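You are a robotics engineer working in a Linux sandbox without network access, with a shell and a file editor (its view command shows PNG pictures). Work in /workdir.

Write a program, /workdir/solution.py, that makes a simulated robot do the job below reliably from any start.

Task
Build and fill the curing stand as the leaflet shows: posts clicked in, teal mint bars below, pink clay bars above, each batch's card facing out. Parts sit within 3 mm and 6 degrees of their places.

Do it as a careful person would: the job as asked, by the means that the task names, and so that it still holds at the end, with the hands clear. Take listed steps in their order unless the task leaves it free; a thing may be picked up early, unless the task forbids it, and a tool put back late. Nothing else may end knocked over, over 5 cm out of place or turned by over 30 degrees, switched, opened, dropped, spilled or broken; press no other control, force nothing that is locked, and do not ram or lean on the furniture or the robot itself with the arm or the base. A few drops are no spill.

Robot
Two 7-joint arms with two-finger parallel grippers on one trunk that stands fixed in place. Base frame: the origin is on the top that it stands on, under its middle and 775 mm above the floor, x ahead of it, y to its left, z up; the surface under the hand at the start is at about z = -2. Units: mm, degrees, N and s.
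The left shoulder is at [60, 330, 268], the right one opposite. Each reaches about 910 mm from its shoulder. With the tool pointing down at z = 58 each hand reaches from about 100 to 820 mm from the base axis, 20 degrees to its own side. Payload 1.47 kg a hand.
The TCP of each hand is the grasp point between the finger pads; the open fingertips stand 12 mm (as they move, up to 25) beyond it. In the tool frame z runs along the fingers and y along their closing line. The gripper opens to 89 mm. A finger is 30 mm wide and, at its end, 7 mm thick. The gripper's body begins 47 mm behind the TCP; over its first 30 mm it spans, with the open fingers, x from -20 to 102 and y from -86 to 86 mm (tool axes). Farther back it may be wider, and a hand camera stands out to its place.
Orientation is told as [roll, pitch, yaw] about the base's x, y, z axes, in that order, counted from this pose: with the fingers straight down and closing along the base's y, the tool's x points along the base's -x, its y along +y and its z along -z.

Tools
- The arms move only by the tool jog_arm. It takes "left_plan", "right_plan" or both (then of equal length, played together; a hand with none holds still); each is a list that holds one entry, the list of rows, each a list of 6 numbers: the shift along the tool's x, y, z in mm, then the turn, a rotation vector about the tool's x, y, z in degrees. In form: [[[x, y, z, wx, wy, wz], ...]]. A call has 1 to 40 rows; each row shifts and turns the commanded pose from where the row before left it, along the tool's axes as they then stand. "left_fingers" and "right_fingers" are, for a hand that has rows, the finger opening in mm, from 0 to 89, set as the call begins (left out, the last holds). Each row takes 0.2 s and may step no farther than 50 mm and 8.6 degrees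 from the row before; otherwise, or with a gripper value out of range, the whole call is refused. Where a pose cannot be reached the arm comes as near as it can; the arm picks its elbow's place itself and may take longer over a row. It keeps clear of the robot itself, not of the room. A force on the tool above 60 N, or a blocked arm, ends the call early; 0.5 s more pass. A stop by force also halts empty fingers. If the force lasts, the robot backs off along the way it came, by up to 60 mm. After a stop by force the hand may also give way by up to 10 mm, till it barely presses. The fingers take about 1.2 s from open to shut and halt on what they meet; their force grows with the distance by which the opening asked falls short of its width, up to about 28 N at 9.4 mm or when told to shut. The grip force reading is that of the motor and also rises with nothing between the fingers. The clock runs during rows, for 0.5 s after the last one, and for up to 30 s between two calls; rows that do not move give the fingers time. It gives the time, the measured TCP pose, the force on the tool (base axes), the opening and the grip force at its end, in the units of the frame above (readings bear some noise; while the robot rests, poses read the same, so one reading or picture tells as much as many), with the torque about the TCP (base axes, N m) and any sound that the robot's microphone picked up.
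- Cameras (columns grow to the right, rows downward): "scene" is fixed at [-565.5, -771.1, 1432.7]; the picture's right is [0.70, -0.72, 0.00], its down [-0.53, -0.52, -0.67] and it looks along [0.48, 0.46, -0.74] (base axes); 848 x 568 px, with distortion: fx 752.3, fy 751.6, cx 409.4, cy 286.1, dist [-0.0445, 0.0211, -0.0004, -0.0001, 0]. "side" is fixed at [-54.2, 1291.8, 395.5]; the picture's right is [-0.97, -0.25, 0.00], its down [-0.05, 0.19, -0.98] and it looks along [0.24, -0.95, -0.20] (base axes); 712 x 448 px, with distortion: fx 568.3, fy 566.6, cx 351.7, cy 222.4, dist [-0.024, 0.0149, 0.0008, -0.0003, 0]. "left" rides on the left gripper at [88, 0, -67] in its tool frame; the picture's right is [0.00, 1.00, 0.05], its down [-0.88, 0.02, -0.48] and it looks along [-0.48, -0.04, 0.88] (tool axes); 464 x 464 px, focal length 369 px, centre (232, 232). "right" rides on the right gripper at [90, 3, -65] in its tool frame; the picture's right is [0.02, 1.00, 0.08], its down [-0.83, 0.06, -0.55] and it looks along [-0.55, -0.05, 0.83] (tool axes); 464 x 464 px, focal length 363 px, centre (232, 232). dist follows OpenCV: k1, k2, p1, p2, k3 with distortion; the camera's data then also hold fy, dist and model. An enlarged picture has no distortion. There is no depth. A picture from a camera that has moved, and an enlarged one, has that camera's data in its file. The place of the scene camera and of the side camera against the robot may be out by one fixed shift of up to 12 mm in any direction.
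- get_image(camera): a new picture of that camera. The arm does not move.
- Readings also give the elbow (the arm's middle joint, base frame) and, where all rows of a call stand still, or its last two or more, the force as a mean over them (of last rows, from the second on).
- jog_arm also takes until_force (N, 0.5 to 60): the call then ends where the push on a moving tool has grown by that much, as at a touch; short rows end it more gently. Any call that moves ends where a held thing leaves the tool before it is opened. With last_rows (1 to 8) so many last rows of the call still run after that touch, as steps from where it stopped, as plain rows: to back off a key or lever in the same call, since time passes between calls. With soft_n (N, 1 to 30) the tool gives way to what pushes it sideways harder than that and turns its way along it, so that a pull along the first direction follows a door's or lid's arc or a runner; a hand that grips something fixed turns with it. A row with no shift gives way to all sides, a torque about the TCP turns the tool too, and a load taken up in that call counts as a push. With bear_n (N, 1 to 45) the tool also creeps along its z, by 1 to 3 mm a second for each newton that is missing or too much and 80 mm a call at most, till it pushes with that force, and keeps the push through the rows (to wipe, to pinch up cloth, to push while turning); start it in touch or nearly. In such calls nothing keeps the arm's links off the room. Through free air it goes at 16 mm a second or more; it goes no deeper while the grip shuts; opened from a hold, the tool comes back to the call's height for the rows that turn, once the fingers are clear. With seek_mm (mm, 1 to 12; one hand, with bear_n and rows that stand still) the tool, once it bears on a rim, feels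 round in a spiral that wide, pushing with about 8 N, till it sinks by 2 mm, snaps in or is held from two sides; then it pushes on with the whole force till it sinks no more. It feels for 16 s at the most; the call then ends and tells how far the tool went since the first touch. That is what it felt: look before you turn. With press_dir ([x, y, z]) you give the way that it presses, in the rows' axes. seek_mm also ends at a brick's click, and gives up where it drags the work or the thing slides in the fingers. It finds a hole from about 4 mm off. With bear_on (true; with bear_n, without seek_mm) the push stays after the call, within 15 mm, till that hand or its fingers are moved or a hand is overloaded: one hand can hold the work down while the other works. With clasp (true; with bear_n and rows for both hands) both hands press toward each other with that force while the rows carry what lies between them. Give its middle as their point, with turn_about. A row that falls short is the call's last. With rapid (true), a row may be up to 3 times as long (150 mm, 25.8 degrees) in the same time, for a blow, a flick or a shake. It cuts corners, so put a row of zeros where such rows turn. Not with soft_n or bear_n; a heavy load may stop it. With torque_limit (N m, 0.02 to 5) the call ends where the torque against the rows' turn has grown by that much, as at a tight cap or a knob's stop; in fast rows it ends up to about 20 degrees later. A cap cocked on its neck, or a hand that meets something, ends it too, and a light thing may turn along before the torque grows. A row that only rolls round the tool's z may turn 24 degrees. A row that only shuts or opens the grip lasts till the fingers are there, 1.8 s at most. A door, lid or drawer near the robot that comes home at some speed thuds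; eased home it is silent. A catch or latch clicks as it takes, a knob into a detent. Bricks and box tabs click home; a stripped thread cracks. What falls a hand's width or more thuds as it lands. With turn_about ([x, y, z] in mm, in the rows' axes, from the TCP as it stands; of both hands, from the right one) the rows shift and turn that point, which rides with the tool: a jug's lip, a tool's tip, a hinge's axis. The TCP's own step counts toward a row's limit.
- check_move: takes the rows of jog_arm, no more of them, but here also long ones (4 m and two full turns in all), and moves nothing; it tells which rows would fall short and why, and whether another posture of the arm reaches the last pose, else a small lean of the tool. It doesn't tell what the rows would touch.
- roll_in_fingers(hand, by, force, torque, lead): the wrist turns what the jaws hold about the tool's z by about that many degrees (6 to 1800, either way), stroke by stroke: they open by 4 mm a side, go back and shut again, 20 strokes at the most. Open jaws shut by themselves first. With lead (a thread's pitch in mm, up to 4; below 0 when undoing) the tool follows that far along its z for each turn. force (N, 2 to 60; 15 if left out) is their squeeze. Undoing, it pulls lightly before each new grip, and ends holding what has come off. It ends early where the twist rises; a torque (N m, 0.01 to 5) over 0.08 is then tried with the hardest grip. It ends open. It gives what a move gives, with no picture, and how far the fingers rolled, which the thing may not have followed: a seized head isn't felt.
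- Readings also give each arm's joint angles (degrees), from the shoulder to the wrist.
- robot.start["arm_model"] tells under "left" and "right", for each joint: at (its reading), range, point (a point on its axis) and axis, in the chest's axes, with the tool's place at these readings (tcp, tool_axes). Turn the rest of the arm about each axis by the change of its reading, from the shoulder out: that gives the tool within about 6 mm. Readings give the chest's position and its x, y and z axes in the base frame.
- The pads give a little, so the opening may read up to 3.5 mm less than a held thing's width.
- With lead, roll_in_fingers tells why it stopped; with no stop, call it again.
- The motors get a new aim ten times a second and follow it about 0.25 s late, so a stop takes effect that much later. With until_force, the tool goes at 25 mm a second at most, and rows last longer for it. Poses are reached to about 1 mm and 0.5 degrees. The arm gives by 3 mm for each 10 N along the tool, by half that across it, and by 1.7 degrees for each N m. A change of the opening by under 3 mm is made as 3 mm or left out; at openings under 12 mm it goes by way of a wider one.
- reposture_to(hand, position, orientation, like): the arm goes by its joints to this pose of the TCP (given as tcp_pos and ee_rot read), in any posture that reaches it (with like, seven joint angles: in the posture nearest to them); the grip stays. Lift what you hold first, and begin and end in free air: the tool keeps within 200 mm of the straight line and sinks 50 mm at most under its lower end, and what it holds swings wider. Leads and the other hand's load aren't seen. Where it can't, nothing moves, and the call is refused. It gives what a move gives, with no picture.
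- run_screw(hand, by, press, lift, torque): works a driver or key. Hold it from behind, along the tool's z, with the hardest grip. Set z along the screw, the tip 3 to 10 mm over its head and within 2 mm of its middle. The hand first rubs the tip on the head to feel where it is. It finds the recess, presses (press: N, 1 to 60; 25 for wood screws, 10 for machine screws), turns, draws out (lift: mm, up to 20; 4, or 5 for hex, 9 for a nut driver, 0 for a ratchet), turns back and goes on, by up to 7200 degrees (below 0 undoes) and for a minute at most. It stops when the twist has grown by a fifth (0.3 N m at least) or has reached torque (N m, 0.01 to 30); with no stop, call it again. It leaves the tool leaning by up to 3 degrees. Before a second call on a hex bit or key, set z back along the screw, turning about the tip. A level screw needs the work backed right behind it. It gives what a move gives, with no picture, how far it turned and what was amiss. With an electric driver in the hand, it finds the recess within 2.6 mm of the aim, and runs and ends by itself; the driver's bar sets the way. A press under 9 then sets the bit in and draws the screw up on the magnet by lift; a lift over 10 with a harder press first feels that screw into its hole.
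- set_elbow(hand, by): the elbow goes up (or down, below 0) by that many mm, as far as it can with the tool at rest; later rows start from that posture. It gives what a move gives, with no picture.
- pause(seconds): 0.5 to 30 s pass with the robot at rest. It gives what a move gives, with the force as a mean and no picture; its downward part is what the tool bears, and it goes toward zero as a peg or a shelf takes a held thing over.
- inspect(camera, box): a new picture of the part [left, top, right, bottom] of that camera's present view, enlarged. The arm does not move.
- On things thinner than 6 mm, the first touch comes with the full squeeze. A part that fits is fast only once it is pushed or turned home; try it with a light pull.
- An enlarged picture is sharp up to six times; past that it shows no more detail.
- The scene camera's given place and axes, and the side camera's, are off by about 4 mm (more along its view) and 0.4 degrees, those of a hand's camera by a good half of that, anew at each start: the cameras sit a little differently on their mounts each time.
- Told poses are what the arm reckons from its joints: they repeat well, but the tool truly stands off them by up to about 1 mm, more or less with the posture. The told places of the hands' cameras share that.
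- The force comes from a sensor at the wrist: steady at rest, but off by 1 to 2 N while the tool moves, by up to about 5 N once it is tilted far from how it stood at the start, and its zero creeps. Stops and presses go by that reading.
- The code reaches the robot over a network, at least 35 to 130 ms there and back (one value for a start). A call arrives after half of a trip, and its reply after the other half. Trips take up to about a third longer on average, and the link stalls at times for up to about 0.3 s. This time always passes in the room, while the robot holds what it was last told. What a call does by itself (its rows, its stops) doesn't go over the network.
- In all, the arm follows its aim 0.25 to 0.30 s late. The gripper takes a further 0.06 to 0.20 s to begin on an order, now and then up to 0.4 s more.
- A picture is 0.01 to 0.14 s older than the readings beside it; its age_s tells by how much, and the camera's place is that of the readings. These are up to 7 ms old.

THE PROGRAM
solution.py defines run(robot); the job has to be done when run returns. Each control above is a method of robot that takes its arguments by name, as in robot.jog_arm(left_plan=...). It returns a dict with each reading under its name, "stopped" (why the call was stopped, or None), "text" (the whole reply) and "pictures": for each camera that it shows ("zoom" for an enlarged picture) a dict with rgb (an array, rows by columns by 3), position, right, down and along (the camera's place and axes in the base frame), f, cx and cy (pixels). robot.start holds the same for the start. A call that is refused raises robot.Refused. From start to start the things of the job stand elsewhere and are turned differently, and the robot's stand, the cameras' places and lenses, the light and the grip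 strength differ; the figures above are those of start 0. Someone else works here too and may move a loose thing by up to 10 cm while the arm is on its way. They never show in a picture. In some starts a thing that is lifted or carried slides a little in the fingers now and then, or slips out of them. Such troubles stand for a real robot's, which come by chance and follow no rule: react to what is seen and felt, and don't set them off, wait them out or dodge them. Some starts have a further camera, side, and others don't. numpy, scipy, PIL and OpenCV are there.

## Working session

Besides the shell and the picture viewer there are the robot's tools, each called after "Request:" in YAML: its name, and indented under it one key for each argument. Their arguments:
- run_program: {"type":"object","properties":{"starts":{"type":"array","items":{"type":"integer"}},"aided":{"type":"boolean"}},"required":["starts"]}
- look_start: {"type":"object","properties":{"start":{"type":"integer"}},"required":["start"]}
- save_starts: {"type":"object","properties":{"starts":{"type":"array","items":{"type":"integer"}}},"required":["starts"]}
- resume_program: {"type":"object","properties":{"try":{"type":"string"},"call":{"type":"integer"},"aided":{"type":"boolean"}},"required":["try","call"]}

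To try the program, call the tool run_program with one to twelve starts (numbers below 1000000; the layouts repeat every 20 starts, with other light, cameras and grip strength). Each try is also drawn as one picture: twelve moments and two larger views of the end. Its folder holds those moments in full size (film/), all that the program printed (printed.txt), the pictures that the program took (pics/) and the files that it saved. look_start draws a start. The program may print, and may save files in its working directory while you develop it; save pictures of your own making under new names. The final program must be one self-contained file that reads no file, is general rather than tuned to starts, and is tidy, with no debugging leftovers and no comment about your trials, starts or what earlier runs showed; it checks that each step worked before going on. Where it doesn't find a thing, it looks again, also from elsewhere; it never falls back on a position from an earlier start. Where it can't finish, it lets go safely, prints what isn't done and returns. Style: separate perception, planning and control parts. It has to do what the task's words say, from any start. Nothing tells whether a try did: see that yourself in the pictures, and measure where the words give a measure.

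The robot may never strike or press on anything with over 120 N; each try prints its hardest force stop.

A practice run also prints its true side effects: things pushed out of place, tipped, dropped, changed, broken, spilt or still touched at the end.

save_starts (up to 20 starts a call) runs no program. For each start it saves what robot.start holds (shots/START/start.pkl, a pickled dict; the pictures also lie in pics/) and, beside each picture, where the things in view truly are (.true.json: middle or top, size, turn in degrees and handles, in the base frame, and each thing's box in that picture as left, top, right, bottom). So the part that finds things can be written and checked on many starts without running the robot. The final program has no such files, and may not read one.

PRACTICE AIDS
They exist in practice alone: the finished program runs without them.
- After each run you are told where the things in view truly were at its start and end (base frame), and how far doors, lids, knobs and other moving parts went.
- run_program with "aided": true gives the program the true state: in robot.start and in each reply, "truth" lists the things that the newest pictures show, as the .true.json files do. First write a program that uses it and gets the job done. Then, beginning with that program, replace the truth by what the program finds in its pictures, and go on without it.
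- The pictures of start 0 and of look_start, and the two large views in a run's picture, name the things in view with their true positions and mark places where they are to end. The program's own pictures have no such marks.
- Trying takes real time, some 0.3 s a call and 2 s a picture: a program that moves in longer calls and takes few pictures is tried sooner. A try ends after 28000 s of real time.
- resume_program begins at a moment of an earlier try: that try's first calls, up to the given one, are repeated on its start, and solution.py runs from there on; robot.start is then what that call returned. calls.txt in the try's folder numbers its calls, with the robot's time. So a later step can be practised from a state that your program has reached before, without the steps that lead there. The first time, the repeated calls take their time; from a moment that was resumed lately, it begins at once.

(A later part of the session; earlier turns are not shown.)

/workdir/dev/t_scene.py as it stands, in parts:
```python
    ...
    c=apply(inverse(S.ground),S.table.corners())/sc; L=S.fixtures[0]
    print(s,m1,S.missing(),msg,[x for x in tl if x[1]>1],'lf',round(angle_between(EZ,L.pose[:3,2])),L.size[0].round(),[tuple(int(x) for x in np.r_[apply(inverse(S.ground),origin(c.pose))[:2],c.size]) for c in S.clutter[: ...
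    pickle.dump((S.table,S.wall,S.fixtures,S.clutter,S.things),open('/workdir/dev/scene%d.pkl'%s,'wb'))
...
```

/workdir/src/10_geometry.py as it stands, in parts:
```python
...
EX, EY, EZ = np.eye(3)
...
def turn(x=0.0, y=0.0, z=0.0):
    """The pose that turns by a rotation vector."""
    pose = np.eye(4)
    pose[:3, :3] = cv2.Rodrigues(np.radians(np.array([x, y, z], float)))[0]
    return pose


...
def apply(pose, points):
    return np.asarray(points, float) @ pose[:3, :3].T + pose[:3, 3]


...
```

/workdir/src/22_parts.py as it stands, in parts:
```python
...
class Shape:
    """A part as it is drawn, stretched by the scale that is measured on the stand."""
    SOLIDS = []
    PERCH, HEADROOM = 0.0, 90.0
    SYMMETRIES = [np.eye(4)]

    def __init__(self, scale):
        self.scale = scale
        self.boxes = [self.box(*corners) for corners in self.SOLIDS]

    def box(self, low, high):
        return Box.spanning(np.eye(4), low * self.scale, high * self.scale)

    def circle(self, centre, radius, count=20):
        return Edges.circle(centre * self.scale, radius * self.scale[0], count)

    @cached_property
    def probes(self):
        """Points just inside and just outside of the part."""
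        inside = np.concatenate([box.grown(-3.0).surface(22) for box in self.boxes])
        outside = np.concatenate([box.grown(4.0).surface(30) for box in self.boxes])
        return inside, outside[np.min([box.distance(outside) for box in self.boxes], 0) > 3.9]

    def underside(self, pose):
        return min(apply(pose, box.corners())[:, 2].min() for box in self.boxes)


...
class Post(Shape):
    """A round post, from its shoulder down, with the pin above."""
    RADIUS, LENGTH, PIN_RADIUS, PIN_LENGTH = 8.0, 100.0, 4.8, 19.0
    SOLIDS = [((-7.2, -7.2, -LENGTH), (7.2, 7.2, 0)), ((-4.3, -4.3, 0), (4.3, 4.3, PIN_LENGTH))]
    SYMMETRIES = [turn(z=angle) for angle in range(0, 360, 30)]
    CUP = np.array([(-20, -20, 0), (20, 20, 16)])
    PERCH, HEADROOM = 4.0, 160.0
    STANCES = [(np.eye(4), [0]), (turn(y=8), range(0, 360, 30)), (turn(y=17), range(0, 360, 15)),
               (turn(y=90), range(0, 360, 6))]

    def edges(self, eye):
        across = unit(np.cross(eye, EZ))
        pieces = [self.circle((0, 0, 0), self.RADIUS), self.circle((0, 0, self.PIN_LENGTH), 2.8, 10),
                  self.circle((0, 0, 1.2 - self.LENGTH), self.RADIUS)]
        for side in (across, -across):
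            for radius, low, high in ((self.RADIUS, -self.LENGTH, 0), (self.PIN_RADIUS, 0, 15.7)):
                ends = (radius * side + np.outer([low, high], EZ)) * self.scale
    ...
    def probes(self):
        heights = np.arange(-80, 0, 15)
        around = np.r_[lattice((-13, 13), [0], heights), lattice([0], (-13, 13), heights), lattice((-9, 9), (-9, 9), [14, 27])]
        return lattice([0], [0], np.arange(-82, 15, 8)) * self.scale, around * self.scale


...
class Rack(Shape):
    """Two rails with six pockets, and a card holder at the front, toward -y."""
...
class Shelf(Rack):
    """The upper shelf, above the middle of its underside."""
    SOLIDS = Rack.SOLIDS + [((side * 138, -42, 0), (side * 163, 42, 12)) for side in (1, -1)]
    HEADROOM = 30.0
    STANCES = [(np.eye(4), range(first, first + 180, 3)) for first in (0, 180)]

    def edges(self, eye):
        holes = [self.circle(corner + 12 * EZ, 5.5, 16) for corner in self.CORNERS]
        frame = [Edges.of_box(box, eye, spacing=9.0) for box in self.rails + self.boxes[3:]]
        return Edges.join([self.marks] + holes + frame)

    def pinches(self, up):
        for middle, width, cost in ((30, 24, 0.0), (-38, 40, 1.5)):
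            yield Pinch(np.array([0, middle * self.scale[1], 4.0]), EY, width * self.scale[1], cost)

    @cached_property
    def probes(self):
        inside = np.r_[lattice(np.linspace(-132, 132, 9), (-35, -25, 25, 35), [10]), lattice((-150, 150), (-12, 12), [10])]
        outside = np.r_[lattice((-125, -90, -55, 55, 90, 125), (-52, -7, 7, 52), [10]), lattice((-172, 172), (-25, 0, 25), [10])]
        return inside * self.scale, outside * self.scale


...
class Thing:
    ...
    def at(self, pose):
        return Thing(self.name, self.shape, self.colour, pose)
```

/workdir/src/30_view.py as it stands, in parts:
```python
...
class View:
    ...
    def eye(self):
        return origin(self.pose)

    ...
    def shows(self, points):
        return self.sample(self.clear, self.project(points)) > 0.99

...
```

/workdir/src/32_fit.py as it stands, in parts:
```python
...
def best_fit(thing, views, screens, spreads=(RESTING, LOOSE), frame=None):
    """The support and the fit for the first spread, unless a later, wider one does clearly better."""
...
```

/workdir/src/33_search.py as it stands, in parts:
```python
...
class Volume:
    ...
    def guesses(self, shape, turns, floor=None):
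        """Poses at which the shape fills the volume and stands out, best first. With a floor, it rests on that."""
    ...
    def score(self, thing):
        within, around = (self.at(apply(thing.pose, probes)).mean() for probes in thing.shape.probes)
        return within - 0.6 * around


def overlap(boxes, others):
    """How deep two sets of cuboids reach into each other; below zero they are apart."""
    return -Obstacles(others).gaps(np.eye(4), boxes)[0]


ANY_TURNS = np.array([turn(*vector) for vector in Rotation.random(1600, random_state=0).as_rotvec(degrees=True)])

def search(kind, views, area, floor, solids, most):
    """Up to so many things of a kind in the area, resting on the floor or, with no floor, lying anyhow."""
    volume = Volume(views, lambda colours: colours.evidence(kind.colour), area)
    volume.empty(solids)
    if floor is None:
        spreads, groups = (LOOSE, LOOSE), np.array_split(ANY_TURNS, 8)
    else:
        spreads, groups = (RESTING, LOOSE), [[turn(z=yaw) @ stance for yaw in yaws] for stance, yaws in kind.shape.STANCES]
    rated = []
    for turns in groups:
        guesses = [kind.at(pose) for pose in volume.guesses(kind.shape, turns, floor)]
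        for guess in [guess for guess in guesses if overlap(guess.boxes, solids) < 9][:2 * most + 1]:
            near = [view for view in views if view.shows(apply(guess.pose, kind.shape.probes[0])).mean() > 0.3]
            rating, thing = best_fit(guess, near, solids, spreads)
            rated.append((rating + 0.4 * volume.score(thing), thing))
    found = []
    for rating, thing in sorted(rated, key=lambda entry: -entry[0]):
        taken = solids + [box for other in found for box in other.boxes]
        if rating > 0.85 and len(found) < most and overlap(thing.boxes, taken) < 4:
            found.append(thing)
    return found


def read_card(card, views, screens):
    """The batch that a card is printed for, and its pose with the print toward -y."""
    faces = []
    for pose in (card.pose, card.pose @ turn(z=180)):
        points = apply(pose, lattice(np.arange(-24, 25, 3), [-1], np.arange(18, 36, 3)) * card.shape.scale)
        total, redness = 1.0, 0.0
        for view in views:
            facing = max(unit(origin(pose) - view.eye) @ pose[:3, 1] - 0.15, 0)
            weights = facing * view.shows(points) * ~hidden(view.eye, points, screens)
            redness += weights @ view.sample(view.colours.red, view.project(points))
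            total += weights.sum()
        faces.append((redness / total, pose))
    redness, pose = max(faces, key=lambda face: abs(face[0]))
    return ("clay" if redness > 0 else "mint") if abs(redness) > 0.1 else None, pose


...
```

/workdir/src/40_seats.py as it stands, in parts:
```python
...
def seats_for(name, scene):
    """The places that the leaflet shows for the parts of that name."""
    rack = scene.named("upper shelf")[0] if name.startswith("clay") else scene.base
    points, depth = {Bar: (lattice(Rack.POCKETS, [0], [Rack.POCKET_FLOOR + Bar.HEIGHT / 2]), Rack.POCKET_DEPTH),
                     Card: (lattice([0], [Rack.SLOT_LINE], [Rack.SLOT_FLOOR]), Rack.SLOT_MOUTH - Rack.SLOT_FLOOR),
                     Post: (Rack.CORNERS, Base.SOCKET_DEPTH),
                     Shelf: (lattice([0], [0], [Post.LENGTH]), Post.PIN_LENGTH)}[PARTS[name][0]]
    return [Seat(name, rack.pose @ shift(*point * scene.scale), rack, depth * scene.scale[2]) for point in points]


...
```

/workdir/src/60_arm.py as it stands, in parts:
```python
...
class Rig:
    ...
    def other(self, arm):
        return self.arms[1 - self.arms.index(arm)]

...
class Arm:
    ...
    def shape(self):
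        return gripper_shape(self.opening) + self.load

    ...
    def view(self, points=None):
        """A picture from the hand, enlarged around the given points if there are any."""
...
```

```bash
cd /workdir && pkill -f t_plan.py; python3 - <<'EOF'
p='src/40_seats.py'; s=open(p).read()
s=s.replace("Post: (Rack.CORNERS, ","Post: (Rack.CORNERS + Post.LENGTH * EZ, ")
open(p,'w').write(s)
p='src/22_parts.py'; s=open(p).read()
s=s.replace("    SYMMETRIES = [np.eye(4)]\n","    SYMMETRIES = LOOKALIKES = [np.eye(4)]\n").replace("    STANCES = [(np.eye(4), range(first, first + 180, 3)) for first in (0, 180)]","    LOOKALIKES = [np.eye(4), turn(z=180)]\n    STANCES = [(np.eye(4), range(0, 180, 3))]")
s=s.replace("STANCES = [(np.eye(4), [0]), (turn(y=8), range(0, 360, 30)), (turn(y=17), range(0, 360, 15)),\n               (turn(y=90), range(0, 360, 6))]","STANCES = [(np.eye(4), [0])] + [(turn(y=lean), range(0, 360, step)) for lean, step in ((9, 30), (20, 12), (90, 6))]")
open(p,'w').write(s)
p='src/33_search.py'; s=open(p).read()
a=s.index("    rated = []\n    for turns in groups"); b=s.index("def read_card")
s=s[:a]+'''    rated = []
    for turns in groups:
        poses = [pose for pose in volume.guesses(kind.shape, turns, floor) if overlap(kind.at(pose).boxes, solids) < 9]
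        for pose, turned in itertools.product(poses[:2 * most + 1], kind.shape.LOOKALIKES):
            near = [view for view in views if view.shows(apply(pose, kind.shape.probes[0])).mean() > 0.3]
            rating, thing = best_fit(kind.at(pose @ turned), near, solids, spreads)
            rated.append((rating + 0.4 * volume.score(thing) - 0.3 / max(len(near), 1) ** 2, thing))
        if len(best_apart(rated, solids, SURE)) >= most:
            break
    return best_apart(rated, solids, LIKELY)[:most]


def best_apart(rated, solids, least):
    """The things that are rated well enough, best first, without those that reach into a better one."""
    found = []
    for rating, thing in sorted(rated, key=lambda entry: -entry[0]):
        if rating > least and overlap(thing.boxes, solids + [box for other in found for box in other.boxes]) < 4:
            found.append(thing)
    return found


'''+s[b:]
s=s.replace("ANY_TURNS = np","LIKELY, SURE = 0.8, 1.0\nANY_TURNS = np")
open(p,'w').write(s)
p='dev/t_scene.py'; s=open(p).read()
s=s.replace("S.clutter[:-4]","S.clutter[4:]")
open(p,'w').write(s)
EOF
(python3 dev/t_scene.py v/a.png 0 1 2 3 4 5 6 7 8 9 > /tmp/a.txt 2>&1 &) ; python3 dev/t_scene.py v/b.png 10 11 12 13 14 15 16 17 18 19 34 > /tmp/b.txt 2>&1; cat /tmp/a.txt /tmp/b.txt | tr -d ','; timeout 200 python3 -m cProfile -s tottime dev/t_plan.py 0 2>&1 | head -22
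```

```text
0  {}  0.8 1.6 1.6 1.0 1.8 0.8 [] lf 31 427.0 [(314 307 42 51 104) (476 268 108 93 136)] 20s
1  {}  0.8 1.2 1.2 0.4 0.9 0.6 [] lf 31 427.0 [(372 277 60 69 108) (557 265 114 87 172)] 17s
2  {}  0.8 1.4 1.4 0.8 0.7 1.4 [('mint card' 2.4)] lf 31 463.0 [(191 358 54 33 164) (407 267 60 60 88) (518 294 90 84 132)] 22s
3  {}  1.2 0.9 1.3 0.7 0.3 0.5 [('clay card' 2.1)] lf 28 436.0 [(420 304 54 63 96) (526 248 99 66 184)] 21s
4  {}  1.5 3.8 2.5 0.5 1.3 1.2 [] lf 30 382.0 [(325 248 51 60 104) (486 264 114 114 184)] 22s
5  {}  0.7 1.2 1.1 0.9 1.4 2.1 [('mint bar' 1.1)] lf 28 436.0 [(379 297 57 66 104) (501 271 108 123 184)] 20s
6  {}  1.2 1.1 2.0 1.0 1.7 1.8 [] lf 30 439.0 [(-618 -278 48 48 92) (-618 -210 48 66 180) (-618 -63 48 156 184) (-618 168 48 84 132) (355 261 51 60 100) (503 286 96 117 168)] 24s
7  {}  2.0 1.8 2.1 1.3 1.5 0.7 [('mint card' 3.9)] lf 29 499.0 [(-103 327 525 102 184) (454 262 63 63 88) (584 311 114 114 140)] 24s
8  {}  0.5 1.6 1.3 1.1 0.8 0.8 [('post' 20.7)] lf 28 430.0 [] 25s
9  {}  1.6 1.3 1.4 0.7 0.6 1.0 [] lf 27 484.0 [(385 316 45 39 92) (559 301 123 99 172)] 21s
10  {}  0.8 1.4 1.2 0.7 1.3 1.0 [('mint card' 3.8)] lf 27 466.0 [(114 377 420 42 184) (406 344 69 84 116)] 22s
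11  {}  2.1 2.2 2.9 2.0 1.9 2.1 [('mint card' 2.5)] lf 25 427.0 [(400 273 57 66 96) (582 289 120 123 144)] 24s
12  {}  1.0 1.3 1.0 0.9 0.8 1.3 [] lf 27 433.0 [(364 273 51 60 104) (484 245 81 78 128)] 19s
13  {}  0.9 1.9 1.6 0.9 0.7 1.3 [] lf 24 427.0 [(-618 97 60 135 184) (-609 263 36 36 184) (82 361 231 51 184) (387 303 60 72 100)] 17s
14  {}  0.5 1.1 0.8 0.8 1.0 0.4 [] lf 28 388.0 [(399 206 48 48 96) (492 260 102 102 144)] 23s
15  {}  1.4 2.2 2.0 2.2 1.3 2.4 [('mint card' 1.4)] lf 30 427.0 [(-204 372 36 36 128) (392 309 54 72 108)] 22s
16  {}  0.5 2.3 1.7 0.3 1.3 0.9 [('mint bar' 2.1) ('mint card' 1.9) ('clay card' 3.0)] lf 29 424.0 [(337 337 81 63 156) (412 311 45 48 124)] 21s
17  {}  0.5 1.4 1.5 1.4 1.6 1.4 [] lf 31 475.0 [(-189 349 114 33 184) (382 288 57 54 84) (536 295 114 129 172)] 21s
18  {}  0.3 1.3 1.1 0.8 1.5 1.1 [('mint card' 3.8)] lf 27 475.0 [(33 358 516 99 184) (423 275 60 54 144) (547 321 111 96 160)] 26s
19  {}  0.6 1.5 1.4 0.9 0.8 1.4 [('clay card' 1.6)] lf 27 487.0 [(404 313 48 39 112)] 19s
34  {}  0.9 0.9 1.1 0.9 0.4 1.0 [] lf 28 388.0 [(397 208 45 45 92) (503 273 90 102 184)] 12s
         607643 function calls (589802 primitive calls) in 0.444 seconds

   Ordered by: internal time

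   ncalls  tottime  percall  cumtime  percall filename:lineno(function)
    98/95    0.046    0.000    0.049    0.001 {built-in method _imp.create_dynamic}
      508    0.034    0.000    0.034    0.000 {built-in method marshal.loads}
       53    0.018    0.000    0.018    0.000 {built-in method builtins.compile}
    98/77    0.016    0.000    0.046    0.001 {built-in method _imp.exec_dynamic}
     1006    0.013    0.000    0.013    0.000 {method 'read' of '_io.BufferedReader' objects}
        1    0.010    0.010    0.011    0.011 <frozen ntpath>:1(<module>)
     1621    0.007    0.000    0.007    0.000 {Rodrigues}
  738/700    0.007    0.000    0.023    0.000 {built-in method builtins.__build_class__}
  695/110    0.006    0.000    0.017    0.000 _parser.py:511(_parse)
  1550/14    0.006    0.000    0.402    0.029 <frozen importlib._bootstrap>:480(_call_with_frames_removed)
      241    0.006    0.000    0.006    0.000 {built-in method builtins.eval}
     1069    0.006    0.000    0.022    0.000 <frozen importlib._bootstrap_external>:1621(find_spec)
    554/1    0.005    0.000    0.445    0.445 {built-in method builtins.exec}
66529/65216    0.005    0.000    0.006    0.000 {built-in method builtins.len}
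     1006    0.005    0.000    0.005    0.000 {built-in method _io.open_code}
     2679    0.005    0.000    0.005    0.000 {built-in method posix.stat}
 1283/110    0.005    0.000    0.012    0.000 _compiler.py:37(_compile)
```

```bash
cd /workdir && cat > dev/prof.py <<'EOF'
import cProfile,pstats,sys
sys.argv=sys.argv[1:]; _pr=cProfile.Profile(); _pr.enable(); exec(open(sys.argv[0]).read()); _pr.disable()
pstats.Stats(_pr).sort_stats('cumtime').print_stats('workdir/src',14)
EOF
timeout 250 python3 dev/prof.py dev/t_plan.py 0 2>&1 | cut -c1-200 | grep -v '^$'
```

```text
0  | r22 r62 r62:10>10(7) r62:10>10 l22:20>20(9) via r22:30>30(8) l62 | l1 | l14 l14 r14 r14 | r35 | r62 l22 l62 l22 l62:20>20(11) via l22:20>20(6) l62 | r1 29s
         17442034 function calls (17423769 primitive calls) in 29.141 seconds
   Ordered by: cumulative time
   List reduced from 2575 to 115 due to restriction <'workdir/src'>
   List reduced from 115 to 14 due to restriction <14>
   ncalls  tottime  percall  cumtime  percall filename:lineno(function)
       23    0.031    0.001   27.989    1.217 /workdir/src/52_transfer.py:141(picking)
   191/44    0.006    0.000   16.364    0.372 /workdir/src/52_transfer.py:58(cheapest)
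     1677    0.018    0.000   16.017    0.010 /workdir/src/52_transfer.py:150(evaluate)
     1847    0.020    0.000   14.530    0.008 /workdir/src/50_space.py:73(posture)
     7870    1.160    0.000   12.435    0.002 /workdir/src/50_space.py:25(distances)
    12023    0.173    0.000   11.742    0.001 /workdir/src/52_transfer.py:107(grips)
      964    0.063    0.000   10.937    0.011 /workdir/src/52_transfer.py:98(tightness)
     2892    0.011    0.000    9.302    0.003 /workdir/src/52_transfer.py:102(<genexpr>)
     1952    0.202    0.000    9.287    0.005 /workdir/src/50_space.py:30(gaps)
     3314    1.524    0.000    8.053    0.002 /workdir/src/21_chain.py:47(solve)
     1847    0.060    0.000    6.648    0.004 /workdir/src/21_chain.py:71(postures)
     2958    0.064    0.000    6.038    0.002 /workdir/src/50_space.py:66(strain)
     2958    0.356    0.000    5.938    0.002 /workdir/src/50_space.py:52(room)
    38586    2.930    0.000    4.273    0.000 /workdir/src/21_chain.py:12(frames)
```

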